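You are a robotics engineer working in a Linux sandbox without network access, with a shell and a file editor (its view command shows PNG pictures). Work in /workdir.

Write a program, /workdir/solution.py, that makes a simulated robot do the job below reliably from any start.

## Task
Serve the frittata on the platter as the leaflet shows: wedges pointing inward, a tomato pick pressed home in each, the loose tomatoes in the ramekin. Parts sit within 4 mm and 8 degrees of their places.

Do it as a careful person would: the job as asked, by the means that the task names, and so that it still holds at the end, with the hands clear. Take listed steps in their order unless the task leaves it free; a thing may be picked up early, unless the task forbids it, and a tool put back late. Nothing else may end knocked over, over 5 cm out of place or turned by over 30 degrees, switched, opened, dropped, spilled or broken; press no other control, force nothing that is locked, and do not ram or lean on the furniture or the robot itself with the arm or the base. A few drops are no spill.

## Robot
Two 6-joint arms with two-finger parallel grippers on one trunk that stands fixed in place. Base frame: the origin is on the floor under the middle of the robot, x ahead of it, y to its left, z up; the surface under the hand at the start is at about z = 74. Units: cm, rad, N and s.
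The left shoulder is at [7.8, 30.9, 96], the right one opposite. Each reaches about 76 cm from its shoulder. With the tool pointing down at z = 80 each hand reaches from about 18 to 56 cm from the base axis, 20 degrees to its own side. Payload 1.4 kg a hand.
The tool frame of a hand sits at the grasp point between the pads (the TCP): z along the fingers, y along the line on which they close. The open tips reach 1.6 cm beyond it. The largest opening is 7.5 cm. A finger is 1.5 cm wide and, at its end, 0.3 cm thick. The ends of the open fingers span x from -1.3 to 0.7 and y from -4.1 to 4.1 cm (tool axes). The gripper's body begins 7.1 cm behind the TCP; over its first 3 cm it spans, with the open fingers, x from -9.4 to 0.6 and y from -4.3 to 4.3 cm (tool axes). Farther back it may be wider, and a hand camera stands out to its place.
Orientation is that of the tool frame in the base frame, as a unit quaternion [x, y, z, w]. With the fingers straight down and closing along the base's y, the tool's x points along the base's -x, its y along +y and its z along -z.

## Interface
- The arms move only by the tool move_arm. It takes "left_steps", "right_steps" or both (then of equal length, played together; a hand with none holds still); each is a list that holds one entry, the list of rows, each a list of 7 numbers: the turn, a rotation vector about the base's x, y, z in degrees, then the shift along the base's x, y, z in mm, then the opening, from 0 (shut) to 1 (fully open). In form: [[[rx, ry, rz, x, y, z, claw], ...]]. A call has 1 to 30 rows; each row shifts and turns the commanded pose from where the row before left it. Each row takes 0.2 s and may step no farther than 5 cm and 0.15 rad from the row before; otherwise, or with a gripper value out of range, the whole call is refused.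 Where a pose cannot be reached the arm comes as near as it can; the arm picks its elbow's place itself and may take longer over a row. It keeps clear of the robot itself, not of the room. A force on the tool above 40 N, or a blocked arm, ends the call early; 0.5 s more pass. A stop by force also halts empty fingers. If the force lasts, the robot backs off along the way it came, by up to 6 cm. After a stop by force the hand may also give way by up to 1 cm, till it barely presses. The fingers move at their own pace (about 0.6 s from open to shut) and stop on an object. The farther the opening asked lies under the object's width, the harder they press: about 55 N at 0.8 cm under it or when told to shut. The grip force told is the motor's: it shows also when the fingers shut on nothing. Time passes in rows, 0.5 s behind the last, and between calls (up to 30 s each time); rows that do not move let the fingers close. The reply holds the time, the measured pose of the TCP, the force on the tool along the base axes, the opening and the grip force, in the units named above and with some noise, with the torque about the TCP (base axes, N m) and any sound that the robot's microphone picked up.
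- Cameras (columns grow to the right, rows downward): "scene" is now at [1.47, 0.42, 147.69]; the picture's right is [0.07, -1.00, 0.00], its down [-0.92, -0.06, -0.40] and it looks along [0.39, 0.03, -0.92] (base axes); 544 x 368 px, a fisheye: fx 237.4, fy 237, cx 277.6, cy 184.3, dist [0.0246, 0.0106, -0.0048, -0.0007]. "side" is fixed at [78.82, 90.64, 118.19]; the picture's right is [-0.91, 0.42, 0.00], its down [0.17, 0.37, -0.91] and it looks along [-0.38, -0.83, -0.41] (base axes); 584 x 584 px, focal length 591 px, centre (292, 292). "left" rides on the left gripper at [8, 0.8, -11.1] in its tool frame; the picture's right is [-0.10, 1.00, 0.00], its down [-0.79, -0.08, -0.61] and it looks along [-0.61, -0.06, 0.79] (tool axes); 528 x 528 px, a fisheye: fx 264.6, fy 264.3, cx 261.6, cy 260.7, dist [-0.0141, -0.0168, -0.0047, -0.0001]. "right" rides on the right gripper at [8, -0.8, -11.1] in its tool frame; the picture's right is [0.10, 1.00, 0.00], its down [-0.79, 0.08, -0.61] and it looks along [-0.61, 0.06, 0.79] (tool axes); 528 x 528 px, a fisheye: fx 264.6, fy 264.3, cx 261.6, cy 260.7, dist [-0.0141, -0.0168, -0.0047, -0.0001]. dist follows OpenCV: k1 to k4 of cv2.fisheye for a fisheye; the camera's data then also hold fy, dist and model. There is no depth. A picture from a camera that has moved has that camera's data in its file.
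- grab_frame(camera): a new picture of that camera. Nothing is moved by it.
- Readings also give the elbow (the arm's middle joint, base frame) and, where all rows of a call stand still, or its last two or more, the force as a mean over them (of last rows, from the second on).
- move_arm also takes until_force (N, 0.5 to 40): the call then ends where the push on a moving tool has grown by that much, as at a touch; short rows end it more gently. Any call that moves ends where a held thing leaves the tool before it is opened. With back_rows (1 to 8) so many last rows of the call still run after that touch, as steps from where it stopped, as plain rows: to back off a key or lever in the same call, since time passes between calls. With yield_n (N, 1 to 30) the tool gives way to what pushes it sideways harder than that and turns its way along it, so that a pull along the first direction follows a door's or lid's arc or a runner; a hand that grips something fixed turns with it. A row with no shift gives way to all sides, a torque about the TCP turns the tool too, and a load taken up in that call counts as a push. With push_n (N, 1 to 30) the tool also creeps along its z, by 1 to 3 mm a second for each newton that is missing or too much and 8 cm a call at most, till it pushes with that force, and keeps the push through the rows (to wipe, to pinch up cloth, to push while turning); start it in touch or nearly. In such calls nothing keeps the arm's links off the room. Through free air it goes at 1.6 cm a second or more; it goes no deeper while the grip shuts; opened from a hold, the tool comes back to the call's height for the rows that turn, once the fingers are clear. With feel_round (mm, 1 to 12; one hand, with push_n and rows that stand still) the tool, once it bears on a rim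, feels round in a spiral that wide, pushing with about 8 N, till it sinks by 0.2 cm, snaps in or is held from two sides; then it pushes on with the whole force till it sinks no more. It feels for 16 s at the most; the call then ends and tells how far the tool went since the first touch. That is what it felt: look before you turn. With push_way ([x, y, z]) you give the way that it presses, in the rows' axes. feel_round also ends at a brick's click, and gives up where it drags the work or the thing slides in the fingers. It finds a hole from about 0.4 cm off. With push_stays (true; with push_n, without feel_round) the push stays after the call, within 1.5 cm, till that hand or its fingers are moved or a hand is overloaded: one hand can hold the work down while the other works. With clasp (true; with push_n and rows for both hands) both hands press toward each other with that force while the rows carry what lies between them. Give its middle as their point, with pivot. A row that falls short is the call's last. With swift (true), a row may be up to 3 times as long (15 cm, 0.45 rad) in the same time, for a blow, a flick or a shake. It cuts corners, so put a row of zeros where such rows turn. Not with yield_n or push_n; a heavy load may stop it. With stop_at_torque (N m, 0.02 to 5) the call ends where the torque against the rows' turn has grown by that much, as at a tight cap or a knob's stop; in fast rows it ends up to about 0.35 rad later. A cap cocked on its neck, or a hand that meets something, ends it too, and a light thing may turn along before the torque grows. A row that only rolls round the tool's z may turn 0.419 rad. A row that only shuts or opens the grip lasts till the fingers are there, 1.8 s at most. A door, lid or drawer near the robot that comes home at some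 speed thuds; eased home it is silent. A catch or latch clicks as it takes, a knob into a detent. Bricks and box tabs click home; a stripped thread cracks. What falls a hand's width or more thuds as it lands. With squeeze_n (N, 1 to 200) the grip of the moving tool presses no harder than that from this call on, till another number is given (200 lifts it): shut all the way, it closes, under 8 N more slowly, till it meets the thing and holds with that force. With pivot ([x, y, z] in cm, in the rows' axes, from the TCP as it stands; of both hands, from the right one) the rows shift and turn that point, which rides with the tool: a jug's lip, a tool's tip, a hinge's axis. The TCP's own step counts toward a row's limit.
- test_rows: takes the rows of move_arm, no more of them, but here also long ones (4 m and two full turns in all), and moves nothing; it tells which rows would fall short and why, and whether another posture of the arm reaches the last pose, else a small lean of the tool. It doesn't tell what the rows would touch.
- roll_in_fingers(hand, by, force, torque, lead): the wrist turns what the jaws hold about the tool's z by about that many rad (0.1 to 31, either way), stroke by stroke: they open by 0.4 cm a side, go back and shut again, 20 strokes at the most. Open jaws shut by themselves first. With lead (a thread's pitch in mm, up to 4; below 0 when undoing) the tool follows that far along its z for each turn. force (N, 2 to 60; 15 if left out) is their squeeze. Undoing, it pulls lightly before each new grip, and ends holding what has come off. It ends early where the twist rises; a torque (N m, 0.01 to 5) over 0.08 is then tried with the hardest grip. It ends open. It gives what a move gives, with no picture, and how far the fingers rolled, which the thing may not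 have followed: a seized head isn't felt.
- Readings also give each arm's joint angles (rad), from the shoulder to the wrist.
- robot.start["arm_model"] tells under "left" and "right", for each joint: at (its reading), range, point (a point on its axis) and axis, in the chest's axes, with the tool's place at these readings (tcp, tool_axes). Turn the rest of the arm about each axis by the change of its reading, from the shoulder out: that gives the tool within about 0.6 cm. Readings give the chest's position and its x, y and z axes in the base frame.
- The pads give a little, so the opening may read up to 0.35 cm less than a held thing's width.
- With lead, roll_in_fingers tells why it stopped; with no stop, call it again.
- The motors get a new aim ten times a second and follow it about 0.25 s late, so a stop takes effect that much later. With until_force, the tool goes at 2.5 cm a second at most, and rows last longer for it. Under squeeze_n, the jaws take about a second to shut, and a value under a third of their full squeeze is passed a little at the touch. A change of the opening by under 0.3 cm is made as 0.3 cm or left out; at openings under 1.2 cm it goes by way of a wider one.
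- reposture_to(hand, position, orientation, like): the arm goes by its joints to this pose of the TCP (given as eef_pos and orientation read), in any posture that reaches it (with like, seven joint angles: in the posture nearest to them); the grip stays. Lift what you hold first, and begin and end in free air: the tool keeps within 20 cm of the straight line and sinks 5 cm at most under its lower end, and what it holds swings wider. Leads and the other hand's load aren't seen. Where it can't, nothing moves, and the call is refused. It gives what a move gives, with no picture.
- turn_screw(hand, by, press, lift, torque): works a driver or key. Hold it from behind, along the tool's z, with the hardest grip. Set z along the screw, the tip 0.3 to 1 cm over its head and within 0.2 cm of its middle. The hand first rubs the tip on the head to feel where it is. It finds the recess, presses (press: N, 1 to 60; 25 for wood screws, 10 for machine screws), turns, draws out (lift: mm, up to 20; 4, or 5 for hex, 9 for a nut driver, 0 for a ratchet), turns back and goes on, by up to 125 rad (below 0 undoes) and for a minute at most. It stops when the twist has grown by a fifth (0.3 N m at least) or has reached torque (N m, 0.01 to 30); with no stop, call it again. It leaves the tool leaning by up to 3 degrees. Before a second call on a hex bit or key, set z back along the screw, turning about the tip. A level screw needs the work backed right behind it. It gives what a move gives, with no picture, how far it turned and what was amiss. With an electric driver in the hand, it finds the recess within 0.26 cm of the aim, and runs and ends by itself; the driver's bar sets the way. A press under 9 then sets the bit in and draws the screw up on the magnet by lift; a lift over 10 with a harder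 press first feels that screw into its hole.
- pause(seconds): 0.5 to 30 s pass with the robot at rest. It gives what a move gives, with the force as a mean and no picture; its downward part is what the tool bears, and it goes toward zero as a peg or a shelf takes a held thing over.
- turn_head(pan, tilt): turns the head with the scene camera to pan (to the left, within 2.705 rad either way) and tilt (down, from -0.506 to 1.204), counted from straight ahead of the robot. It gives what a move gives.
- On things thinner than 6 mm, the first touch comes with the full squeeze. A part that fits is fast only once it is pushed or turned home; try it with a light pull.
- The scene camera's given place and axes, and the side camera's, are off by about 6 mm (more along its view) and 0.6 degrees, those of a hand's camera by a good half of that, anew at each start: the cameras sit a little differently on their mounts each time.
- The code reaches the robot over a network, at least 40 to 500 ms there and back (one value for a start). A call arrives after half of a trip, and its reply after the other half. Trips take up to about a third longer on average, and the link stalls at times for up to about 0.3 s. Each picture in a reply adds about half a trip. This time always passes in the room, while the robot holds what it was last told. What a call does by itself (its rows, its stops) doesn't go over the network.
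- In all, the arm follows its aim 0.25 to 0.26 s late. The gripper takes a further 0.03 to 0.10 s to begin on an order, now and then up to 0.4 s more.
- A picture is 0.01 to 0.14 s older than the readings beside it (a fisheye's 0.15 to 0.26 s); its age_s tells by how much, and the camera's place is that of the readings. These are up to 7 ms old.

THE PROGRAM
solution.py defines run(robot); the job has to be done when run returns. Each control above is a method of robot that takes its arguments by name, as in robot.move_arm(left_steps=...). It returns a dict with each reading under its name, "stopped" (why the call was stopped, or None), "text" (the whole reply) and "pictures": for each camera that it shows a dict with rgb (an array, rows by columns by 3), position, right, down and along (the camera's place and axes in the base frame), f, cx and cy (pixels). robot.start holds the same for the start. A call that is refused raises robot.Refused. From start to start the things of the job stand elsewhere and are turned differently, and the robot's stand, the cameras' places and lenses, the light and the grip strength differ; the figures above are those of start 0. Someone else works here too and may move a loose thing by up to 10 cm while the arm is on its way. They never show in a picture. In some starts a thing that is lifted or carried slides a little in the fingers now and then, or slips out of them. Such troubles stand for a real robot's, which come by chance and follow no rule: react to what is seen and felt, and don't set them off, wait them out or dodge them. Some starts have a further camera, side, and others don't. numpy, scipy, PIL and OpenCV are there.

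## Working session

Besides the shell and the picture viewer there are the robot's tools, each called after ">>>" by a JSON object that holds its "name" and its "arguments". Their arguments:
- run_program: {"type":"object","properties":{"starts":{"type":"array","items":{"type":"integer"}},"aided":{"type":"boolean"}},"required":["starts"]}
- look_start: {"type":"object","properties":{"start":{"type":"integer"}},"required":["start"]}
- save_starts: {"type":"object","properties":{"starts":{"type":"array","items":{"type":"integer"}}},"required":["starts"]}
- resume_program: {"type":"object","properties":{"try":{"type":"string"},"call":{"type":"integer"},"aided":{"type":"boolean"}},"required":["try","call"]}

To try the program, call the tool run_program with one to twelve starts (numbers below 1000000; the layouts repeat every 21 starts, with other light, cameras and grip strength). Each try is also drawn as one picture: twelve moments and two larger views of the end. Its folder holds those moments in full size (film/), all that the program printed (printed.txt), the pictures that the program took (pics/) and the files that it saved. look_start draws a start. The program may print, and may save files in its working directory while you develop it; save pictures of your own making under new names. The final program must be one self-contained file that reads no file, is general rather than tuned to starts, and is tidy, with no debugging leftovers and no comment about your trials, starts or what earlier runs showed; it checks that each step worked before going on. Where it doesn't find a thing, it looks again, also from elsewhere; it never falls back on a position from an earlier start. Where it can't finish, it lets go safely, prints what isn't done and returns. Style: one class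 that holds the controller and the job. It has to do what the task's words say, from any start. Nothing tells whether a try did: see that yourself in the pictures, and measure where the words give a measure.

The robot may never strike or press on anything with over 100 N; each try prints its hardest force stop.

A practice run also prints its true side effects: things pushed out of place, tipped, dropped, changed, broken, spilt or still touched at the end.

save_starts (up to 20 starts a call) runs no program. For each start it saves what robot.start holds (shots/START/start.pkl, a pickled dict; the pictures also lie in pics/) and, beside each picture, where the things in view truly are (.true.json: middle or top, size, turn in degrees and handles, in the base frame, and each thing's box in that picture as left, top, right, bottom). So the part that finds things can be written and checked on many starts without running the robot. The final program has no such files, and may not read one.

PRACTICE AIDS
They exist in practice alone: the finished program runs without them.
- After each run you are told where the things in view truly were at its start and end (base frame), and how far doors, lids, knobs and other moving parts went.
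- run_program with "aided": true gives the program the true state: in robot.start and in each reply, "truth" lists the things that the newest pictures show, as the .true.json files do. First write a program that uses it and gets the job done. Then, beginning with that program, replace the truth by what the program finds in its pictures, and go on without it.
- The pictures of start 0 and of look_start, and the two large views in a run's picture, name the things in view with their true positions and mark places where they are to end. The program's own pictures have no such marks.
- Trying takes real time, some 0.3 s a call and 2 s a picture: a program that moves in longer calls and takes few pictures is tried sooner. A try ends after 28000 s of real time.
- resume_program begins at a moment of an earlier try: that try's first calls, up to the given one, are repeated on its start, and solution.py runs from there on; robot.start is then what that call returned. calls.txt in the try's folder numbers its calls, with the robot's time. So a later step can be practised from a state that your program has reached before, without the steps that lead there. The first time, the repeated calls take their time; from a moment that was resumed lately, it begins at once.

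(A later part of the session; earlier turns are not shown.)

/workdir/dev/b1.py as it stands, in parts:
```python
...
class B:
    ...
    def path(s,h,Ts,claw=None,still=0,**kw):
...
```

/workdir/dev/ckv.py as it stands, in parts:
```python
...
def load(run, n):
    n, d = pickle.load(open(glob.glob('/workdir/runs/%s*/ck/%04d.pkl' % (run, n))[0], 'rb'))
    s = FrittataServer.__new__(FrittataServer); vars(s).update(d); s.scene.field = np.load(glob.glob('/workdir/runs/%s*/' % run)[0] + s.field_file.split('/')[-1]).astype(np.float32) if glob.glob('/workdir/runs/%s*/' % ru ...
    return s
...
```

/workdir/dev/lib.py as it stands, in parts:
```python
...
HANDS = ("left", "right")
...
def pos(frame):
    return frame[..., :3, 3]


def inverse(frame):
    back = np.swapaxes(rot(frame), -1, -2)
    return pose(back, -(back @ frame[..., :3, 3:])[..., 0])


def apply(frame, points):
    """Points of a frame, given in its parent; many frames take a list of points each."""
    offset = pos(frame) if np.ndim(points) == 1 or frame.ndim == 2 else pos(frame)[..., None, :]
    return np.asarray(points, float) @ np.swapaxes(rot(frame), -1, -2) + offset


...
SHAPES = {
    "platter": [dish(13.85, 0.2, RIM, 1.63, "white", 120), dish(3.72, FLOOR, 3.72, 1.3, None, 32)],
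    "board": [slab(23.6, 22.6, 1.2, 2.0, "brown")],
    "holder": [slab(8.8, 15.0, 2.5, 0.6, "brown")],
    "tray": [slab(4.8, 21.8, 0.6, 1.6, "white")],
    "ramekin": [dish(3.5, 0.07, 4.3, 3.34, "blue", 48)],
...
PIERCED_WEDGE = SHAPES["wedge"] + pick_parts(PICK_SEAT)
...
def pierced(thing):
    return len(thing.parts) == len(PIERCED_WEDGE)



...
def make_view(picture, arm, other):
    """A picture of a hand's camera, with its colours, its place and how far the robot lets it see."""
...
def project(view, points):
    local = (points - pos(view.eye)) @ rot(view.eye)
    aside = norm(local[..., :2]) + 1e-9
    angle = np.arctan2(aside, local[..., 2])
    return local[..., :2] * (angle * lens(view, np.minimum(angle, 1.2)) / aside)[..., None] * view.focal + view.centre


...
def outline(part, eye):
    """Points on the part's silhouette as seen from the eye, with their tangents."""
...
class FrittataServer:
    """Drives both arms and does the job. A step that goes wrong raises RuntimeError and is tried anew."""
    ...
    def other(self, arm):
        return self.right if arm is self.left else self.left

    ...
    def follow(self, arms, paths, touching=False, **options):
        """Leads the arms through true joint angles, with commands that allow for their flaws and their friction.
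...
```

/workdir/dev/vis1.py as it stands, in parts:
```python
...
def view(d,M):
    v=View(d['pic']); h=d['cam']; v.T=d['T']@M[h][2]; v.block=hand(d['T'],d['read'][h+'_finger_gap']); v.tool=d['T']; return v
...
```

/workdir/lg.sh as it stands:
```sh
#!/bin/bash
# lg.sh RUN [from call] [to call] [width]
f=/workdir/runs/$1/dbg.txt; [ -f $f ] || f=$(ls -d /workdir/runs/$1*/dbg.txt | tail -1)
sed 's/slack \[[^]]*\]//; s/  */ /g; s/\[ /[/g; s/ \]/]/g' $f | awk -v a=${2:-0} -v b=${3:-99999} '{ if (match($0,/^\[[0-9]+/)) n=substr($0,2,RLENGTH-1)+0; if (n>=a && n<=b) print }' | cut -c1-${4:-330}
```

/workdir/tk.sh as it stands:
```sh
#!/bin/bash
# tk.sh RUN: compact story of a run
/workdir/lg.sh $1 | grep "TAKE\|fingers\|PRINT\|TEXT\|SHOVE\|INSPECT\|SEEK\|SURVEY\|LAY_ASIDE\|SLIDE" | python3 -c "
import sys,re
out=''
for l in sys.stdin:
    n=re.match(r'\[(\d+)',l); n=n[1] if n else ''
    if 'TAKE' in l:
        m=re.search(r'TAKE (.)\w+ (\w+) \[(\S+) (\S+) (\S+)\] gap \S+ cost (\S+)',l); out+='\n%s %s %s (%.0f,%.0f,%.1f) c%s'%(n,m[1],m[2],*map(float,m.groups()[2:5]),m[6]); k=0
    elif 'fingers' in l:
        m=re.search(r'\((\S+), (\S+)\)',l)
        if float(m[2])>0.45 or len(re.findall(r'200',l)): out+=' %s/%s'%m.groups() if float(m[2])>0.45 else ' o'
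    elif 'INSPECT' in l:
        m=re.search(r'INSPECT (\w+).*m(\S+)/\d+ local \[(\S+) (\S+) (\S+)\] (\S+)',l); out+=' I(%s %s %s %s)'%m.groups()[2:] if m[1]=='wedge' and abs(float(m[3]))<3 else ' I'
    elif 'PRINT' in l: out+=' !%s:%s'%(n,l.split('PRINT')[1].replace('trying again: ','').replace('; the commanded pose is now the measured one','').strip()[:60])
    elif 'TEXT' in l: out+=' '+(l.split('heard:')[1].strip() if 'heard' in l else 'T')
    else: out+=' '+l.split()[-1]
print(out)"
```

```bash
cd /workdir; ./lg.sh 050_start4 700 900 300
```

```text
[704 1671s] INSPECT wedge d [0.08 0.06 0.1 0.25 0.19 -0.01] m0.82/308 local [-0.28 0.22 -0.02] 0 platter [42.68 -7.07 74.] 0.7 elev [87, 54]
[704 1671s] STEP 30 {'ramekin': 1, 'tomato': 4, 'wedge': 5, 'pick': 0} 5 real 1650
[704 1671s] TAKE left wedge [43.01 -15.87 76.08] gap 5.9 cost 2.9 ybt [-89. -0. 42.] at [0.89 -0. 0.3] I
[704 1671s] PARK
[708 1689s] obs l | wedge [43.01 -15.87 76.08] -88.9 d[0. 0. 0. 0. 0. 0.] m0.79/124 true [42.7, -16.5, 76.1] -89.0/0
[709 1692s] settle l 1 [-0.01 -0.05 0.09]
[713 1702s] settle l 4 [-0.17 -0.1 -0.16]
 TEXT 714 stopped in row 1 (left hand): the held thing left the tool; the commanded pose is now the measured one
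[714 1704s] fingers 3.66 (3.67, 2.8)
[716 1706s] fingers 0.00 14 (3.54, 9.7)
[717 1706s] obs l | wedge [43.31 -16.05 76.07] -89.8 d[-0.06 -0.06 -0.96 0.31 -0.18 -0.01] m0.76/72 true [43.1, -16.4, 76.1] -89.0/0
[718 1709s] SET_DOWN
[718 1709s] release [42.79 -16.15 76.1] -89.3 gap 5.3 cost 0.1
[720 1711s] obs l | platter [42.68 -7.07 74.] 0.7 d[0. 0. 0. 0. 0. 0.] m0.88/24 true [42.5, -7.7, 74.8] -90.0/0 | HELD [0.74 0.03 1.12] at [42.55 -16.41 77.11] d[0.01 0.06 -0.23 0.02 -0.01 0.02] m0.81/85 b42 true [42.3, -16.8, 77.2] -88.0/1
[722 1717s] settle l 2 [0.03 -0.05 -0.22]
[724 1722s] settle l 1 [0.02 -0.08 -0.01]
[725 1723s] fingers 5.34 (5.35, 0.1)
[726 1726s] PARK
[732 1744s] INSPECT wedge d [-0.01 0.02 -0.57 -0.04 0.36 -0.01] m0.83/292 local [-0.35 -0. -0.01] -1 platter [42.65 -7.06 74.] 0.7 elev [61, 52]
[732 1744s] STEP 31 {'ramekin': 1, 'tomato': 4, 'wedge': 5, 'pick': 0} 5 real 1713
[732 1744s] TAKE left wedge [42.75 -15.79 76.09] gap 5.9 cost 4.1 ybt [-90. -0. 42.] at [0.89 0. 0.3] I
[735 1754s] obs l | wedge [42.75 -15.79 76.09] -89.9 d[0. 0. 0. 0. 0. 0.] m0.79/122 true [42.5, -16.4, 76.1] -89.0/0
[736 1757s] settle l 1 [-0.01 0.13 -0.14]
[738 1762s] settle l 2 [0.06 0.01 0.11]
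[739 1763s] fingers 3.66 (3.74, 5.2)
[741 1764s] fingers 0.00 14 (3.63, 12.0)
[742 1764s] obs l | wedge [42.44 -14.97 76.09] -77.5 d[0.01 -0.03 12.32 -0.31 0.82 -0.] m0.69/70 true [42.5, -16.3, 76.1] -90.0/0
[743 1768s] SET_DOWN
[743 1768s] release [42.76 -16.14 76.1] -89.3 gap 5.4 cost 5.7
[743 1768s] PARK
[745 1772s] obs l | platter [42.65 -7.06 74.] 0.7 d[0. 0. 0. 0. 0. 0.] m0.13/31 true [42.5, -7.7, 74.8] -90.0/0 | HELD [1.47 -0.29 0.07] at [42.13 -16.78 80.61] d[0. 0. 0. 0. 0. 0.] m0.69/70 b43 true [41.8, -17.7, 79.3] -101.0/2
[745 1772s] PRINT trying again: the platter is not where it was
[745 1772s] STEP 32 {'ramekin': 1, 'tomato': 4, 'wedge': 5, 'pick': 0} 4 real 1739
[745 1772s] RECOVER
[745 1772s] LAY_ASIDE
[745 1772s] SET_DOWN
[745 1772s] release [31. 52. 75.27] -29.3 gap 5.4 cost 1.4
[749 1787s] obs l | HELD [1.47 -0.29 0.07] at [32.52 51.04 80.18] d[0. 0. 0. 0. -0. 0.] m0.25/134 b43 true [33.3, 49.7, 80.1] -42.0/2
[749 1787s] release [31. 52. 75.27] -29.3 gap 5.4 cost 0.3
[751 1792s] settle l 1 [-0.09 0.06 -0.03]
[755 1803s] settle l 3 [-0.16 0.14 -0.12]
[756 1804s] fingers 5.43 (5.43, 0.0)
[758 1806s] obs l | wedge [31.88 51.52 75.3] -41.3 d[0.01 0.01 -11.89 0.88 -0.48 0.] m0.91/153 true [32.0, 50.6, 75.3] -41.0/0
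[758 1806s] SEEK
[758 1806s] SURVEY
[758 1806s] PARK
[761 1817s] PARK
 TEXT 796 stopped in row 18 (right hand): the arm was blocked; the commanded pose is now the measured one
[796 1904s] PRINT trying again: stopped in row 18 (right hand): the arm was blocked; the commanded pose is now the measured one
[796 1904s] STEP 33 {'ramekin': 1, 'tomato': 4, 'wedge': 5, 'pick': 0} 5 real 1845
[796 1904s] RECOVER
[796 1904s] TAKE left wedge [31.88 51.52 75.3] gap 5.9 cost 3.9 ybt [-41. -0. 38.] at [0.77 0. -0.1] 
[800 1914s] INSPECT wedge d [0.15 0.16 0.2 0.04 0.08 -0.01] m0.83/307 local [49.71 10.02 -0.81] -132 platter [42.65 -7.06 74.] 0.7 elev [86, 58]
[800 1914s] STEP 34 {'ramekin': 1, 'tomato': 4, 'wedge': 5, 'pick': 0} 5 real 1854
[800 1914s] TAKE left wedge [31.92 51.61 75.29] gap 5.9 cost 3.9 ybt [-41. 0. 38.] at [0.77 0. -0.1] I
[803 1927s] obs l | wedge [31.92 51.61 75.29] -41.1 d[0. 0. 0. 0. 0. 0.] m0.89/152 true [32.0, 50.6, 75.3] -41.0/0
[804 1930s] settle l 1 [-0.02 -0.04 -0.03]
[805 1932s] settle l 1 [-0.02 -0.06 0.09]
[806 1933s] fingers 3.66 (3.7, 4.0)
[808 1935s] fingers 0.00 14 (3.59, 10.8)
[809 1935s] obs l | wedge [32.13 51.56 75.29] -41.1 d[-0.16 -0.19 -0.02 0.21 -0.05 0.] m0.77/102 true [32.1, 50.7, 75.3] -41.0/0
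[810 1938s] SET_DOWN
[810 1938s] release [42.76 -16.14 76.1] -89.3 gap 5.4 cost 1.5
[810 1938s] PARK
 TEXT 811 stopped in row 24 (right hand): the arm was blocked; the commanded pose is now the measured one
[811 1944s] PRINT trying again: stopped in row 24 (right hand): the arm was blocked; the commanded pose is now the measured one
[811 1944s] STEP 35 {'ramekin': 1, 'tomato': 4, 'wedge': 5, 'pick': 0} 4 real 1880
[811 1944s] RECOVER
[811 1944s] LAY_ASIDE
[811 1944s] SET_DOWN
[811 1944s] release [31. 52. 75.27] -41.1 gap 5.4 cost 0.1
[813 1950s] settle l 1 [0.05 -0.03 0.05]
[814 1952s] settle l 0 [-0.01 0.07 -0.12]
[815 1953s] fingers 5.39 (5.39, 0.1)
[817 1956s] obs l | wedge [30.86 52.02 75.3] -41.0 d[0. 0. 0.05 -0.14 0.02 0.] m0.90/152 true [31.0, 51.1, 75.3] -41.0/0
[817 1956s] TAKE left wedge [30.86 52.02 75.3] gap 5.9 cost 3.9 ybt [-41. 0. 38.] at [0.77 0. -0.1] 
[821 1968s] INSPECT wedge d [0.21 0. -0.08 0.31 -0.17 -0.] m0.81/306 local [49.96 10.77 -0.79] -132 platter [42.65 -7.06 74.] 0.7 elev [85, 59]
[821 1968s] STEP 36 {'ramekin': 1, 'tomato': 4, 'wedge': 5, 'pick': 0} 5 real 1902
[821 1968s] TAKE left wedge [31.17 51.85 75.3] gap 5.9 cost 3.9 ybt [-41. 0. 38.] at [0.77 -0. -0.1] I
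[823 1974s] obs l | wedge [31.17 51.85 75.3] -41.1 d[0. 0. 0. 0. 0. 0.] m0.89/152 true [31.0, 51.1, 75.3] -41.0/0
[824 1977s] settle l 1 [-0.12 0. -0.14]
[825 1980s] settle l 1 [-0.07 -0.03 -0.1]
[826 1980s] fingers 3.62 (3.78, 10.8)
[828 1982s] fingers 0.00 14 (3.76, 10.9)
[829 1982s] obs l | wedge [31.1 51.98 75.29] -40.6 d[-0.22 -0.01 0.51 -0.07 0.14 -0.01] m0.88/107 true [31.0, 51.1, 75.3] -41.0/0
[830 1985s] SET_DOWN
[830 1985s] release [42.76 -16.14 76.1] -89.3 gap 5.6 cost 1.6
[834 2000s] obs l | platter [42.45 -7.19 74.] 1.4 d[0. -0. 0.75 -0.2 -0.13 -0.] m0.88/32 true [42.5, -7.7, 74.8] -90.0/0 | HELD [0.77 -0.05 0.44] at [42.91 -17.07 80.28] d[0.08 -0.25 0.03 0. -0. 0.01] m0.87/108 b38 true [42.7, -17.5, 80.3] -89.0/1
[834 2000s] release [42.68 -16.27 76.1] -88.6 gap 5.6 cost 0.5
[836 2003s] obs l | platter [42.45 -7.19 74.] 1.4 d[0. 0. 0. 0. 0. 0.] m0.88/32 true [42.5, -7.7, 74.8] -90.0/0 | HELD [0.76 -0.05 0.43] at [42.38 -16.5 76.83] d[0.02 0.47 -0. -0.01 -0. -0.] m0.84/79 b38 true [42.2, -16.9, 76.9] -89.0/2
[837 2006s] settle l 1 [0.11 -0.06 0.05]
[838 2008s] settle l 0 [-0.04 -0.1 -0.02]
[839 2010s] fingers 5.56 (5.57, 0.1)
[845 2029s] INSPECT wedge d [0.03 0.02 -0.23 0.1 0.33 -0.02] m0.79/294 local [-0.33 0.17 -0.01] 0 platter [42.45 -7.19 74.] 1.0 elev [60, 52]
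[845 2029s] STEP 37 {'ramekin': 1, 'tomato': 4, 'wedge': 5, 'pick': 0} 5 real 1961
[845 2029s] TAKE left wedge [50.67 -11.42 76.04] gap 5.9 cost 2.6 ybt [-30. 0. 38.] at [0.77 -0. -0.1] I
[847 2034s] obs l | wedge [50.67 -11.42 76.04] -29.8 d[0. 0. 0. 0. 0. 0.] m0.80/129 true [50.5, -12.1, 76.1] -30.0/0
[848 2037s] settle l 1 [-0.02 -0. -0.13]
[851 2045s] settle l 3 [0.03 -0.09 -0.13]
[852 2046s] fingers 3.58 (3.67, 5.8)
[854 2048s] fingers 0.00 14 (3.59, 12.4)
[855 2048s] obs l | wedge [50.57 -10.99 76.07] -39.3 d[-0.26 -0.29 -9.44 -0.1 0.43 0.04] m0.67/69 true [50.5, -12.0, 76.1] -30.0/0
[856 2051s] SET_DOWN
[856 2051s] release [50.39 -11.59 76.1] -29.0 gap 5.4 cost 1.1
[858 2054s] obs l | platter [42.45 -7.19 74.] 1.0 d[0. 0. 0. 0. 0. 0.] m0.88/32 true [42.5, -7.7, 74.8] -90.0/0 | HELD [0.88 0.23 0.37] at [50.71 -11.53 76.82] d[0. 0. 0. 0. 0. 0.] m0.49/79 b38 true [50.8, -12.5, 77.0] -19.0/1
[859 2057s] settle l 1 [-0.04 -0.04 -0.14]
[861 2062s] settle l 1 [0.06 -0.11 0.05]
[862 2063s] fingers 5.39 (5.39, 0.0)
[868 2079s] INSPECT wedge d [0.1 0.01 9.32 0.19 -0.22 0.] m0.90/292 local [0.27 -0.02 0.] 10 platter [42.45 -7.19 74.] 0.5 elev [57, 44]
[868 2079s] STEP 38 {'ramekin': 1, 'tomato': 4, 'wedge': 2, 'pick': 0} 5 real 2008
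[868 2079s] TAKE left wedge [42.52 2.2 76.07] gap 7.3 cost 0.0 ybt [-88. 0. 14.] at [3.75 -0. -0.1] I
[871 2092s] obs l | wedge [42.52 2.2 76.07] 92.2 d[0. 0. 0. 0. 0. 0.] m0.75/143 true [42.4, 1.5, 76.1] 91.0/0
[872 2096s] settle l 1 [-0. 0.01 0.15]
[874 2101s] settle l 2 [-0.05 0.06 0.02]
[875 2102s] fingers 5.00 (5.04, 3.3)
[877 2104s] fingers 0.00 14 (4.91, 8.9)
[878 2104s] obs l | wedge [42.51 2.11 76.1] 88.9 d[-0.63 0.38 -3.26 -0.01 -0.09 0.03] m0.77/106 true [42.4, 1.5, 76.1] 91.0/0
[879 2107s] SET_DOWN
[879 2107s] release [42.37 1.89 76.1] 90.5 gap 6.7 cost 0.1
[881 2109s] obs l | platter [42.45 -7.19 74.] 0.5 d[0. 0. 0. 0. 0. 0.] m0.88/32 true [42.5, -7.7, 74.8] -90.0/0 | HELD [-3.63 -0.19 1.89] at [42.14 2.68 77.33] d[-0.04 -0.15 -0.42 -0.01 0.03 -0.] m0.75/106 b15 true [42.0, 2.0, 77.3] 93.0/0
[882 2112s] settle l 1 [0. -0.12 0.13]
[885 2120s] settle l 2 [-0.02 -0.09 -0.09]
[886 2121s] fingers 6.71 (6.69, 0.2)
[891 2132s] INSPECT wedge d [-0.12 -0.06 2.18 0.11 0.22 -0.01] m0.77/308 local [0.22 -0.12 -0.01] 2 platter [42.45 -7.19 74.] 0.6 elev [87, 57]
[891 2132s] STEP 39 {'ramekin': 1, 'tomato': 4, 'wedge': 2, 'pick': 0} 5 real 2061
[891 2132s] TAKE left wedge [34.81 -2.43 76.18] gap 7.3 cost 0.4 ybt [-29. -8. 8.] at [3.88 -0. -0.1] I
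[894 2142s] obs l | wedge [34.81 -2.43 76.18] 150.8 d[0. 0. 0. 0. 0. 0.] m0.89/148 true [34.7, -3.1, 76.1] 151.0/0
[895 2145s] settle l 1 [-0.15 -0.02 -0.09]
[897 2150s] settle l 2 [-0.09 0.05 -0.03]
[898 2151s] fingers 5.00 (5.13, 7.9)
[900 2153s] fingers 0.00 14 (5.04, 12.4)
```

```bash
cd /workdir/dev; cat fo.py; python fo.py 050_start4 757 812; sed -n '790,815p' ../runs/050_start4/calls.txt | cut -c1-200
```

```text
import pickle,sys
import numpy as np
np.set_printoptions(precision=3,suppress=True,linewidth=200)
run,a,b=sys.argv[1],int(sys.argv[2]),int(sys.argv[3])
f=open('../runs/%s/follow.pkl'%run,'rb')
while True:
    try: d=pickle.load(f)
    except EOFError: break
    if a<=d['n']<=b:
        print(d['n'],d['hand'],'rows',d['rows'],'F',d['F'])
        for k in ('t0','goal','t1','c1','q1'): print('   ',k,d[k])
758 left rows 29 F [-1.8, 0.2, -1.3]
    t0 [ 0.896  0.5    1.746  0.962 -0.75  -1.649]
    goal [ 0.229  0.034  1.59   1.518  0.    -0.229]
    t1 [ 0.219  0.023  1.589  1.515 -0.001 -0.216]
    c1 [ 0.221  0.035  1.581  1.555 -0.019 -0.249]
    q1 [ 0.217  0.028  1.588  1.556 -0.017 -0.242]
760 left rows 4 F [-1.1, -1.4, -1.4]
    t0 [ 0.219  0.023  1.589  1.515 -0.001 -0.216]
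    goal [ 0.229  0.034  1.59   1.518  0.    -0.229]
    t1 [ 0.228  0.03   1.588  1.517 -0.003 -0.231]
    c1 [ 0.235  0.039  1.578  1.557 -0.02  -0.254]
    q1 [ 0.231  0.034  1.587  1.558 -0.019 -0.257]
761 right rows 4 F [1.2, -0.3, -0.3]
    t0 [-0.115  0.074  1.544  1.524  0.001  0.112]
    goal [-0.116  0.073  1.547  1.521  0.     0.116]
    t1 [-0.115  0.073  1.548  1.521  0.001  0.114]
    c1 [-0.116  0.07   1.556  1.622  0.002  0.145]
    q1 [-0.114  0.074  1.559  1.623  0.002  0.143]
762 left rows 7 F [0.3, -0.4, -1.0]
    t0 [ 0.229  0.03   1.588  1.517 -0.003 -0.229]
    goal [ 0.398  0.32   1.438  1.194  0.045 -0.236]
    t1 [ 0.397  0.324  1.429  1.196  0.043 -0.239]
    c1 [ 0.403  0.323  1.426  1.232  0.027 -0.26 ]
    q1 [ 0.4    0.327  1.428  1.235  0.026 -0.265]
764 left rows 15 F [2.0, -0.3, -0.7]
    t0 [ 0.398  0.321  1.431  1.194  0.042 -0.238]
    goal [-0.586  0.222  1.944  0.185  0.241  0.594]
    t1 [-0.585  0.23   1.937  0.182  0.246  0.59 ]
    c1 [-0.588  0.226  1.938  0.212  0.226  0.567]
    q1 [-0.586  0.233  1.936  0.218  0.229  0.564]
766 left rows 17 F [0.0, -0.7, -0.5]
    t0 [-0.585  0.23   1.939  0.177  0.246  0.59 ]
    goal [-0.301  0.691  1.111  1.388 -0.346  1.426]
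    t1 [-0.302  0.687  1.109  1.389 -0.339  1.427]
    c1 [-0.294  0.688  1.101  1.43  -0.357  1.405]
    q1 [-0.299  0.688  1.108  1.43  -0.355  1.401]
768 left rows 11 F [-1.2, -0.3, -0.6]
    t0 [-0.303  0.688  1.105  1.389 -0.338  1.429]
    goal [-0.133  0.752  1.14   1.554 -0.318  0.782]
    t1 [-0.134  0.746  1.151  1.547 -0.316  0.786]
    c1 [-0.126  0.749  1.132  1.596 -0.332  0.761]
    q1 [-0.132  0.747  1.15   1.59  -0.332  0.76 ]
770 left rows 13 F [-3.4, -0.8, -0.7]
    t0 [-0.135  0.747  1.148  1.548 -0.315  0.786]
    goal [-0.003  0.913  0.724  1.102 -0.69  -0.031]
    t1 [-0.003  0.911  0.729  1.097 -0.688 -0.03 ]
    c1 [ 0.004  0.916  0.705  1.145 -0.707 -0.054]
    q1 [-0.     0.91   0.728  1.136 -0.704 -0.056]
772 left rows 9 F [2.7, 0.6, 1.1]
    t0 [-0.003  0.907  0.735  1.091 -0.688 -0.028]
    goal [ 0.232  0.737  0.588  1.406 -0.175 -0.176]
    t1 [ 0.23   0.734  0.574  1.412 -0.175 -0.173]
    c1 [ 0.239  0.744  0.563  1.453 -0.193 -0.199]
    q1 [ 0.233  0.735  0.574  1.451 -0.191 -0.2  ]
774 left rows 9 F [0.5, 0.5, -0.5]
    t0 [ 0.23   0.731  0.582  1.407 -0.176 -0.174]
    goal [ 0.411  0.745  0.804  1.46  -0.608 -0.711]
    t1 [ 0.412  0.744  0.802  1.462 -0.608 -0.707]
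    c1 [ 0.417  0.749  0.787  1.504 -0.625 -0.734]
    q1 [ 0.415  0.745  0.801  1.502 -0.624 -0.734]
776 left rows 14 F [0.9, -1.2, -0.3]
    t0 [ 0.412  0.742  0.807  1.458 -0.608 -0.708]
    goal [ 0.889  0.154  1.768  1.159 -0.78  -0.696]
    t1 [ 0.887  0.152  1.771  1.155 -0.782 -0.683]
    c1 [ 0.893  0.159  1.762  1.193 -0.798 -0.715]
    q1 [ 0.89   0.156  1.77   1.195 -0.798 -0.709]
778 left rows 17 F [0.3, -0.1, -1.4]
    t0 [ 0.886  0.15   1.773  1.151 -0.783 -0.681]
    goal [-0.112 -0.057  2.385 -0.086 -0.514 -1.243]
    t1 [-0.115 -0.052  2.383 -0.087 -0.51  -1.246]
    c1 [-0.113 -0.047  2.375 -0.049 -0.533 -1.273]
    q1 [-0.117 -0.046  2.382 -0.051 -0.526 -1.272]
780 left rows 20 F [-5.1, 0.2, -1.5]
    t0 [-0.112 -0.048  2.382 -0.088 -0.512 -1.247]
    goal [-0.044  0.827  0.893  1.265  0.482 -1.333]
    t1 [-0.042  0.829  0.89   1.266  0.481 -1.336]
    c1 [-0.035  0.829  0.878  1.31   0.464 -1.359]
    q1 [-0.039  0.829  0.889  1.307  0.464 -1.363]
782 left rows 11 F [-1.7, 1.5, -1.7]
    t0 [-0.039  0.826  0.893  1.264  0.478 -1.34 ]
    goal [-0.729  0.874  0.493  1.396  0.095 -0.891]
    t1 [-0.732  0.871  0.498  1.395  0.094 -0.887]
    c1 [-0.73   0.871  0.487  1.436  0.076 -0.918]
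    q1 [-0.734  0.87   0.497  1.434  0.077 -0.913]
784 left rows 16 F [0.7, -1.6, -0.3]
    t0 [-0.73   0.865  0.508  1.39   0.091 -0.89 ]
    goal [ 0.229  0.034  1.59   1.518  0.    -0.229]
    t1 [ 0.229  0.03   1.59   1.518 -0.    -0.229]
    c1 [ 0.238  0.04   1.583  1.558 -0.018 -0.256]
    q1 [ 0.231  0.034  1.589  1.559 -0.017 -0.255]
785 right rows 10 F [0.9, -1.0, -0.5]
    t0 [-0.115  0.071  1.549  1.521  0.001  0.114]
    goal [-0.094 -0.323  1.858  0.977  0.067  0.39 ]
    t1 [-0.093 -0.327  1.861  0.979  0.066  0.386]
    c1 [-0.089 -0.325  1.867  1.073  0.068  0.421]
    q1 [-0.089 -0.326  1.872  1.075  0.066  0.415]
787 right rows 15 F [-0.2, -0.6, -0.6]
    t0 [-0.094 -0.326  1.862  0.978  0.066  0.389]
    goal [ 0.291  0.178  2.086 -0.048  0.449 -0.555]
    t1 [ 0.285  0.179  2.084 -0.043  0.461 -0.549]
    c1 [ 0.295  0.177  2.092  0.047  0.453 -0.522]
    q1 [ 0.29   0.179  2.095  0.052  0.461 -0.521]
789 right rows 20 F [-1.2, -1.0, -0.9]
    t0 [ 0.288  0.182  2.084 -0.047  0.459 -0.551]
    goal [ 0.807  0.934  0.632  1.39  -0.682 -1.145]
    t1 [ 0.805  0.933  0.631  1.389 -0.685 -1.142]
    c1 [ 0.814  0.928  0.633  1.49  -0.686 -1.112]
    q1 [ 0.809  0.931  0.642  1.488 -0.685 -1.114]
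791 right rows 15 F [1.3, 0.2, -0.3]
    t0 [ 0.806  0.932  0.635  1.385 -0.685 -1.141]
    goal [ 0.145  0.298  1.645  1.199  0.    -0.843]
    t1 [ 0.15   0.299  1.641  1.201 -0.005 -0.847]
    c1 [ 0.146  0.293  1.65   1.3   -0.002 -0.815]
    q1 [ 0.15   0.299  1.652  1.302 -0.005 -0.818]
793 right rows 13 F [-1.5, 0.0, -0.4]
    t0 [ 0.153  0.297  1.642  1.201 -0.005 -0.848]
    goal [ 0.112  0.784  0.9    0.945 -0.207 -0.011]
    t1 [ 0.112  0.783  0.9    0.945 -0.207 -0.006]
    c1 [ 0.111  0.776  0.908  1.04  -0.206  0.021]
    q1 [ 0.113  0.781  0.91   1.042 -0.207  0.022]
795 right rows 14 F [5.2, -2.0, -2.2]
    t0 [ 0.113  0.783  0.9    0.945 -0.207 -0.007]
    goal [-0.     1.238  0.     1.548 -0.052  0.112]
    t1 [ 0.004  1.274  0.056  1.583 -0.052  0.112]
    c1 [ 0.005  1.271  0.066  1.682 -0.052  0.141]
    q1 [ 0.005  1.271  0.066  1.682 -0.052  0.141]
796 left rows 15 F [-0.9, -3.3, -0.9]
    t0 [ 0.228  0.032  1.585  1.52   0.002 -0.227]
    goal [ 0.932  0.782  1.287  1.255 -0.188  0.792]
    t1 [ 0.933  0.778  1.29   1.255 -0.187  0.793]
    c1 [ 0.938  0.777  1.283  1.297 -0.204  0.766]
    q1 [ 0.936  0.779  1.289  1.297 -0.204  0.767]
798 left rows 10 F [-2.3, -0.2, 0.6]
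    t0 [ 0.93   0.78   1.286  1.255 -0.186  0.795]
    goal [0.685 0.416 1.733 0.949 0.258 1.399]
    t1 [0.688 0.417 1.729 0.947 0.257 1.391]
    c1 [0.681 0.418 1.726 0.988 0.241 1.373]
    q1 [0.687 0.42  1.728 0.987 0.241 1.365]
800 left rows 48 F [0.7, 1.9, -0.8]
    t0 [0.687 0.421 1.724 0.949 0.259 1.39 ]
    goal [ 0.855  0.464  1.785  0.893 -0.659 -1.572]
    t1 [ 0.853  0.465  1.788  0.888 -0.659 -1.57 ]
    c1 [ 0.858  0.461  1.787  0.924 -0.673 -1.591]
    q1 [ 0.856  0.467  1.787  0.928 -0.675 -1.596]
803 left rows 6 F [-0.4, -1.7, -0.2]
    t0 [ 0.855  0.466  1.788  0.885 -0.66  -1.571]
    goal [ 0.855  0.539  1.814  0.79  -0.659 -1.572]
    t1 [ 0.856  0.535  1.818  0.782 -0.659 -1.572]
    c1 [ 0.859  0.536  1.813  0.825 -0.674 -1.592]
    q1 [ 0.858  0.538  1.818  0.824 -0.675 -1.599]
804 left rows 6 F [-0.4, -0.2, -1.3]
    t0 [ 0.856  0.535  1.818  0.782 -0.659 -1.572]
    goal [ 0.855  0.584  1.824  0.734 -0.659 -1.572]
    t1 [ 0.856  0.59   1.818  0.737 -0.66  -1.572]
    c1 [ 0.859  0.583  1.819  0.774 -0.674 -1.594]
    q1 [ 0.858  0.592  1.818  0.778 -0.676 -1.599]
809 left rows 6 F [-0.3, 1.2, -2.7]
    t0 [ 0.856  0.589  1.816  0.74  -0.66  -1.574]
    goal [ 0.816  0.463  1.788  0.863 -0.659 -1.524]
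    t1 [ 0.816  0.468  1.791  0.86  -0.658 -1.523]
    c1 [ 0.809  0.461  1.786  0.901 -0.674 -1.544]
    q1 [ 0.814  0.472  1.791  0.901 -0.674 -1.55 ]
810 right rows 20 F [-4.0, 0.8, -3.0]
    t0 [ 0.004  1.261  0.064  1.566 -0.052  0.113]
    goal [-0.116  0.073  1.547  1.521  0.     0.116]
    t1 [-0.111  0.042  1.522  1.525  0.004  0.114]
    c1 [-0.111  0.042  1.532  1.626  0.005  0.143]
    q1 [-0.111  0.042  1.532  1.626  0.005  0.143]
811 left rows 6 F [0.3, 1.7, -0.4]
    t0 [ 0.816  0.468  1.79   0.861 -0.658 -1.525]
    goal [ 0.876  0.539  1.82   0.801 -0.659 -1.6  ]
    t1 [ 0.873  0.539  1.819  0.805 -0.659 -1.597]
    c1 [ 0.883  0.539  1.817  0.842 -0.673 -1.626]
    q1 [ 0.876  0.543  1.819  0.845 -0.675 -1.623]
812 left rows 6 F [1.3, -1.7, -1.3]
    t0 [ 0.873  0.539  1.819  0.805 -0.659 -1.597]
    goal [ 0.884  0.569  1.819  0.784 -0.659 -1.613]
    t1 [ 0.886  0.571  1.819  0.784 -0.659 -1.613]
    c1 [ 0.893  0.568  1.817  0.822 -0.675 -1.642]
    q1 [ 0.889  0.575  1.818  0.825 -0.676 -1.64 ]
790 1889.8 s move_arm
791 1889.9 s grab_frame
792 1894.4 s move_arm
793 1894.5 s grab_frame
794 1898.7 s move_arm
795 1898.7 s grab_frame
796 1903.8 s move_arm
797 1910.5 s move_arm
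798 1910.6 s grab_frame
799 1914.2 s move_arm
800 1914.2 s grab_frame
801 1921.9 s move_arm
802 1926.9 s move_arm
803 1927.0 s grab_frame
804 1929.8 s move_arm
805 1932.4 s move_arm
806 1933.4 s move_arm
807 1934.4 s move_arm
808 1935.2 s move_arm
809 1935.3 s grab_frame
810 1938.2 s move_arm
811 1944.3 s move_arm
812 1947.1 s move_arm
813 1949.7 s move_arm
814 1952.3 s move_arm
815 1953.3 s move_arm
```

```bash
cd /workdir; ./tk.sh 050_start19 | cut -c1-260; ./tk.sh 050_start5 | cut -c1-260
```

```text
 SURVEY
48 l wedge (36,11,75.3) c1.5 5.04/2.7 4.85/12.4 LAY_ASIDE T !58:stopped in row 10 (left hand): the held thing left the tool SEEK SURVEY
117 r pick (36,3,75.2) c2.2 2.35/2.4 LAY_ASIDE
134 r pick (32,-6,75.2) c1.6 2.3/3.3 LAY_ASIDE SLIDE_PLATTER 0.43/32.9 T !170:the hand is not on the rim SLIDE_PLATTER 0.41/32.7 T !189:the hand is not on the rim
190 r ramekin (78,-20,74.0) c2.3 I
194 r ramekin (78,-20,74.0) c2.4 0.53/5.7 0.43/23.0 I
223 r ramekin (44,7,74.8) c1.5 0.48/7.9 0.46/20.4 I
246 r ramekin (43,7,74.8) c3.0 0.48/8.7 0.46/22.6 I
267 r tomato (37,-14,75.2) c0.0 2.3/2.7
284 r tomato (36,-26,75.2) c0.0 2.35/2.2
303 r tomato (57,-33,75.2) c0.0 2.3/3.0
319 r tomato (63,-34,75.2) c0.0 2.35/2.3
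338 l wedge (35,27,75.3) c1.1 5.02/3.1 4.87/9.1 I(-0.17 0.03 -0.03 0)
363 l wedge (37,42,75.3) c2.5 3.7/5.9 3.6/11.7 I(-0.18 -0.07 -0.02 -0)
384 l wedge (46,28,76.5) c2.3 4.9/4.0 4.8/10.1 I(0.07 0.19 -0.03 -1)
408 l wedge (65,29,76.5) c0.7 5.04/2.9 4.87/8.2 I(-0.27 -0.03 0. -0)
433 l wedge (37,2,76.1) c1.7 5.04/2.5 4.9/8.7 T !443:stopped in row 9 (left hand): the held thing left the tool SEEK SURVEY SURVEY SURVEY
599 l wedge (35,1,76.5) c3.3 5.06/2.8 4.85/12.6 I(-0.26 0.05 -0.01 0)
621 l wedge (55,53,75.6) c0.5 5.02/3.6 4.87/8.3 I(0.11 0.02 -0.01 1)
646 l wedge (38,22,75.3) c4.0 5.21/15.5 5.21/15.1 LAY_ASIDE
666 l wedge (33,50,75.3) c1.1 T 5.04/2.7 4.82/12.2 I(0.05 0.04 0.01 0)
689 r pick (24,-13,75.2) c0.2 2.3/4.2 2.18/20.8 snap T I(-0.03 0.06 -0.02 -1)
736 r pick (31,-36,75.2) c0.1 2.33/2.6 2.18/20.7 snap I(-0.03 -0.01 0.01 -1)
785 r pick (35,-20,75.2) c1.6 2.35/2.8 2.18/20.5 snap I(0.06 0.2 -0.02 1)
836 r pick (51,-36,75.2) c1.6 2.35/2.5 2.18/20.6 snap I(0.01 -0.12 -0.01 -0)
882 r pick (47,-29,75.8) c1.8 2.35/2.5 2.18/20.2 snap I(-0.09 0.04 -0.02 0)
927 r pick (66,-13,75.2) c5.0 I
931 r pick (66,-13,75.2) c5.1 2.35/2.3 LAY_ASIDE
947 r pick (33,-16,75.2) c0.1 2.3/3.5 2.18/20.3 snap I(-0.12 0.03 -0.02 2) I !1000:not in place: tomato (2 of 4)
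 SURVEY
48 r pick (36,2,75.2) c1.6 2.34/2.0 LAY_ASIDE
67 l pick (35,-17,75.2) c2.4 2.34/2.7 LAY_ASIDE SLIDE_PLATTER 0.44/27.5 T !107:the hand is not on the rim SLIDE_PLATTER 0.58/27.9 SEEK
130 r ramekin (77,-28,74.0) c1.9 I
134 r ramekin (77,-28,74.0) c1.9 0.46/2.7 0.4/22.9 I
158 r tomato (38,-25,75.2) c0.0 2.33/1.6
174 r tomato (58,-36,75.2) c0.0 2.29/2.9
191 r tomato (51,-44,75.2) c0.1 I
195 r tomato (51,-44,75.2) c0.1 2.33/2.2
215 r tomato (57,-45,75.2) c0.2 I
219 r tomato (57,-45,75.2) c0.2 2.28/3.3
239 l wedge (47,22,76.5) c1.1 5.02/3.6 4.88/9.1 I(-0.05 0.11 -0.02 -0)
261 l wedge (47,38,76.5) c1.1 5.04/3.1 4.9/8.7 I(-0.18 0.03 -0.01 -1)
284 l wedge (36,24,75.3) c1.7 5.05/2.5 4.82/12.7 I(0.05 0.11 -0.01 1)
307 l wedge (64,28,76.5) c2.7 5.02/4.1 4.88/9.6 I(-0.07 -0.05 -0.02 -0)
337 l wedge (61,38,76.4) c0.4 5.04/3.1 4.9/8.6 T !347:stopped in row 13 (left hand): the held thing left the tool SEEK
353 l wedge (62,45,75.3) c2.1 I !357:the wedge is not seen clearly SEEK
364 l wedge (67,49,75.5) c1.8 I
370 l wedge (52,25,76.6) c2.2 5.08/4.1 4.94/9.6 I(0.16 0.01 0.01 1)
392 l wedge (67,49,75.4) c2.1 5.04/5.6 4.94/10.8 LAY_ASIDE
417 l wedge (33,52,75.3) c1.1 5.08/2.3 4.84/12.7 I(0.23 -0.05 0.01 0)
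440 r pick (28,-28,75.2) c0.1 2.33/2.3 2.14/19.6 snap I(0. -0.07 -0.02 1)
482 r pick (37,-32,75.2) c0.1 2.3/3.4 2.15/20.6 snap I(0.19 -0.02 0.02 1)
523 r pick (29,-16,75.2) c1.6 2.3/3.1 2.09/17.6 snap I(0.11 0.14 -0.02 -1)
572 r pick (39,-42,75.2) c1.6 2.33/2.9 2.14/19.6 snap I(0.12 -0.08 -0.01 0)
613 r pick (66,-23,75.2) c3.2 I
618 r pick (66,-23,75.2) c3.1 2.42/11.1 2.32/17.8 2.38/6.7 T T !644:stopped in row 3 (left hand): the force on the tool passed i LAY_ASIDE SEEK
660 r pick (34,-40,75.2) c0.1 2.34/0.6 2.22/4.5 2.12/16.8 snap I(0.45 0.17 -0.03 1)
709 l wedge (43,-8,76.1) c2.5 3.73/6.7 3.66/12.8 T !720:stopped in row 7 (left hand): the held thing left the tool SEEK SURVEY SURVEY SURVEY
876 l wedge (34,5,76.1) c2.5 3.48/2.4 3.37/10.3 I(-0.01 -0.04 0.01 -0) SURVEY
948 l wedge (41,10,76.1) c0.6 I(0.22 1.6 0. 10)
952 l wedge (41,11,76.1) c0.6 5.03/3.7 4.9/9.7 I(0.03 -0.05 0. -1)
974 l wedge (24,38,75.3) c0.2 5.05/4.0 4.92/9.6 LAY_ASIDE
992 l wedge (31,46,75.3) c2.5 I
996 l wedge (31,46,75.3) c2.5 3.78/9.0 3.78/8.9 I(-0.29 0.01 0.01 -0)
1020 l wedge (42,-7,76.1) c4.0 3.7/6.1 3.61/12.5 I(-0.07 0. 0.09 0)
1041 l pick (48,-15,75.2) c2.0 I
1046 l pick (48,-15,75.2) c2.3 2.28/3.9 LAY_ASIDE
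1065 r pick (29,-18,75.2) c0.1 2.35/1.5 2.15/20.1 !1100:the wedge is not where it was LAY_ASIDE SEEK SURVEY
1172 l wedge (43,11,76.1) c0.8 I(0.34 -0.47 0. 4)
1176 l wedge (43,11,76.1) c0.8 5.04/2.7 4.9/8.0 I(0.45 -0.06 -0. 1)
1196 l wedge (42,11,76.1) c2.2 5.05/2.5 4.91/8.6 I(-0.11 0.08 -0. 1)
1216 r pick (36,-36,75.2) c0.1 2.32/3.2 2.15/20.7 snap I(0.05 -0.05 -0.01 -1) I !1266:not in place: tomato (4 of 4)
```

```bash
cd /workdir; ./lg.sh 050_start19 48 120 260; ./lg.sh 050_start19 430 604 260; ls runs/050_start19/ runs/050_start19/pics | head -30
```

```text
[48 135s] found {'platter': 1, 'board': 1, 'holder': 1, 'tray': 1, 'ramekin': 1, 'tomato': 4, 'wedge': 6, 'pick': 6} [56.66 6.49 74.02] 0.0 [41.5 6.49 74.]
[48 135s] STEP 0 {'ramekin': 0, 'tomato': 0, 'wedge': 0, 'pick': 0} 0 real 341
[48 135s] TAKE left wedge [36.29 11.45 75.31] gap 7.3 cost 1.5 ybt [-90. -0. 15.] at [3.75 -0. -0.1] 
[50 171s] obs l | wedge [36.3 11.44 75.3] 90.3 d[0.02 -0.05 0.63 0.01 -0.01 -0.01] m0.85/100 true [36.1, 10.9, 75.3] 90.0/0
[51 175s] settle l 1 [0.03 -0.01 -0.03]
[52 178s] settle l 1 [-0.05 -0.02 -0.05]
[53 180s] fingers 5.01 (5.04, 2.7)
[55 182s] fingers 0.00 14 (4.85, 12.4)
[56 182s] obs l | wedge [36.32 11.37 75.28] 90.0 d[-0.05 -0.01 -0.36 0.03 -0.07 -0.02] m0.78/72 true [36.2, 10.9, 75.3] 89.0/0
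[57 186s] LAY_ASIDE
[57 186s] SET_DOWN
[57 186s] release [29. 52. 75.27] 135.1 gap 6.6 cost 0.9
 TEXT 58 stopped in row 10 (left hand): the held thing left the tool; the commanded pose is now the measured one
[58 189s] PRINT trying again: stopped in row 10 (left hand): the held thing left the tool; the commanded pose is now the measured one
[58 189s] STEP 1 {'ramekin': 0, 'tomato': 0, 'wedge': 0, 'pick': 0} 0 real 378
[58 189s] RECOVER
[58 189s] SEEK
[68 216s] SURVEY
[68 216s] PARK
[70 230s] PARK
[117 359s] TAKE right pick [36.15 2.65 75.2] gap 4.0 cost 2.2 ybt [167. 0. -15.] at [-0. 0. 0.] 
[120 399s] obs r | pick [36.1 2.69 75.19] 34.1 d[-1.84 0.77 -0.49 -0.04 0.03 -0.01] m0.95/63 true [36.1, 2.1, 75.2] 167.0/105
[433 1206s] INSPECT wedge d [0.02 -0.03 -0.19 0.3 0.23 0.01] m0.94/200 local [-0.27 -0.03 0.] -0 platter [43.98 6.98 74.] 4.0 elev [85, 54]
[433 1206s] STEP 17 {'ramekin': 1, 'tomato': 4, 'wedge': 3, 'pick': 0} 0 real 1245
[433 1206s] TAKE left wedge [36.66 2.08 76.11] gap 6.4 cost 1.7 ybt [-146. -0. -8.] at [3.44 -0. -0.1] I
[436 1217s] obs l | wedge [36.66 2.08 76.11] -146.2 d[0. 0. 0. 0. 0. 0.] m0.96/100 true [36.5, 1.6, 76.1] -146.0/0
[437 1221s] settle l 1 [-0. -0.03 -0.]
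[438 1224s] settle l 1 [0.05 0.11 -0.03]
[439 1225s] fingers 5.00 (5.04, 2.5)
[441 1227s] fingers 0.00 14 (4.9, 8.7)
[442 1227s] obs l | wedge [36.61 2.02 76.06] -145.9 d[0.04 -0.06 0.24 -0.05 -0.07 -0.05] m0.98/89 true [36.5, 1.6, 76.1] -146.0/0
 TEXT 443 stopped in row 9 (left hand): the held thing left the tool; the commanded pose is now the measured one
[443 1232s] PRINT trying again: stopped in row 9 (left hand): the held thing left the tool; the commanded pose is now the measured one
[443 1232s] STEP 18 {'ramekin': 1, 'tomato': 4, 'wedge': 3, 'pick': 0} 0 real 1266
[443 1232s] RECOVER
[443 1232s] SEEK
[454 1265s] SURVEY
[454 1265s] PARK
[456 1276s] PARK
[503 1406s] SURVEY
[503 1406s] PARK
[504 1438s] PARK
[551 1568s] STEP 19 {'ramekin': 1, 'tomato': 3, 'wedge': 3, 'pick': 0} 0 real 1585
[551 1568s] SURVEY
[551 1568s] PARK
[552 1600s] PARK
[599 1729s] STEP 20 {'ramekin': 1, 'tomato': 2, 'wedge': 3, 'pick': 0} 0 real 1727
[599 1729s] TAKE left wedge [34.94 0.94 76.55] gap 6.4 cost 3.3 ybt [-144. 0. -1.] at [3.44 -0. -0.1] 
[602 1768s] obs l | wedge [35.01 0.97 76.55] -144.1 d[2.95 -1.55 -0.51 0.06 0.04 0.] m0.99/100 true [34.8, 0.4, 76.6] -144.0/6
[603 1771s] settle l 1 [-0.08 -0.06 0.09]
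[604 1774s] settle l 1 [-0.03 0.07 -0.]
runs/050_start19/:
calls.txt
ck
dbg.txt
field134.npy
field48.npy
field551.npy
field599.npy
film
film.png
follow.pkl
ins
obs
ov
pics
printed.txt
solution.py
two

runs/050_start19/pics:
000_left.json
000_left.png
000_right.json
000_right.png
000_scene.json
000_scene.png
000_side.json
000_side.png
005_left.json
005_left.png
```

```bash
cd /workdir/dev; ls ../runs/050_start19/ck | tr '\n' ' '; cat ../runs/050_start19/pics/060_left.json; cat k1.py | head -30; cat > rv.py <<'E'
"""rebuild views of a run"""
import pickle, json, glob, os, copy
from lib import *
from PIL import Image
np.set_printoptions(precision=2, suppress=True, linewidth=220)
import lib, sys
sys.modules['solution']=lib
class U(pickle.Unpickler):
    def find_class(s, m, n):
        try: return super().find_class(m, n)
        except Exception: return getattr(lib, n)
def ck(run, n):
    _, d = U(open('/workdir/runs/%s/ck/%04d.pkl' % (run, n), 'rb')).load()
    s = FrittataServer.__new__(FrittataServer); vars(s).update(d)
    for t in s.scene.things: t.parts = PIERCED_WEDGE if pierced(t) else SHAPES[t.kind]
    s.scene.field = np.load('/workdir/runs/%s/%s' % (run, os.path.basename(s.field_file))).astype(np.float32)
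    return s
def follows(run):
    f = open('/workdir/runs/%s/follow.pkl' % run, 'rb'); out = []
    while True:
        try: out.append(pickle.load(f))
        except EOFError: return out
def views(run, s, a, b, gap=None):
    F = follows(run); out = []
    for f in sorted(glob.glob('/workdir/runs/%s/pics/*.json' % run), key=lambda f: int(os.path.basename(f).split('_')[0])):
        n, cam = os.path.basename(f)[:-5].split('_')[:2]; n = int(n)
        if not (a <= n <= b) or cam not in HANDS or 'true' in f: continue
        p = json.load(open(f)); p['rgb'] = np.array(Image.open(f[:-5] + '.png').convert('RGB'))
        for arm in s.arms:
            L = [d for d in F if d['hand'] == arm.name and d['n'] < n]
            if L: arm.reading, arm.way = L[-1]['q1'], L[-1]['w1']
        arm = s.left if cam == 'left' else s.right
        if gap: arm.gap = gap
        v = make_view(p, arm, s.other(arm)); v.n = n; out.append(v)
    return out
def overlay(view, things, k=1.5):
    im = cv2.resize((255 * (view.rgb[..., ::-1] / 255.) ** .75).astype(np.uint8), None, fx=k, fy=k, interpolation=cv2.INTER_CUBIC)
    for t in things:
        for part in t.parts:
            P, _ = outline(part, apply(inverse(t.pose), pos(view.eye)))
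            for p in project(view, apply(t.pose, P))[::2]: cv2.circle(im, tuple(np.int32((p.clip(-999, 2000) * k - .5) * 16)), 12, (255, 255, 0), -1, cv2.LINE_AA, 4)
    return im
def sheet(ims, cols=3, name='a'):
    ims = list(ims); ims += [0 * ims[0]] * (-len(ims) % cols)
    cv2.imwrite('/workdir/v/%s.png' % name, np.vstack([np.hstack(ims[i:i + cols]) for i in range(0, len(ims), cols)]))
E
```

```text
0048.pkl 0058.pkl 0134.pkl 0150.pkl 0170.pkl 0189.pkl 0194.pkl 0223.pkl 0246.pkl 0267.pkl 0284.pkl 0303.pkl 0319.pkl 0338.pkl 0363.pkl 0384.pkl 0408.pkl 0433.pkl 0443.pkl 0551.pkl 0599.pkl 0621.pkl 0646.pkl 0666.pkl 0689.pkl 0736.pkl 0785.pkl 0836.pkl 0882.pkl 0927.pkl 0931.pkl 0947.pkl 0992.pkl 0999.pkl 1001.pkl from off import *
def get(run,n):
    st,hand,pic,T=pickle.load(open(glob.glob(f'/workdir/runs/{run}/obs/%04d.pkl'%n)[0],'rb'))
    arms=st['arms']; arm=[a for a in arms if a.name==hand][0]; other=[a for a in arms if a is not arm][0]
    for t in st['things']: t.parts=PIERCED_WEDGE if pierced(t) else SHAPES[t.kind]
    return st,arm,make_view(pic,arm,other),T
if __name__=='__main__':
  ims=[]
  for n in map(int,sys.argv[2:]):
    st,arm,v,T=get(sys.argv[1],n)
    w=arm.load or st['focus'][0]
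    if arm.load: w.pose=v.tool@arm.held
    tie(w,.08,.08,.15,.15); b=w.pose
    S=adjust([v],[w],(6,3,1.5),but(st['things'],w),reach=16)
    print(n,twist_to(b,w.pose)*[57,57,57,1,1,1],w.match,w.due)
    im=draw(v,[w],S,k=4); c=np.int32(project(v,apply(w.pose,[2.,0,0]))*4); ims.append(im[max(c[1]-400,0):c[1]+400,c[0]-400:c[0]+400])
  cv2.imwrite('/workdir/v/a.png',np.hstack([cv2.resize(i,(800,800)) for i in ims]))cat: ../runs/050_start19/pics/060_left.json: No such file or directory
```

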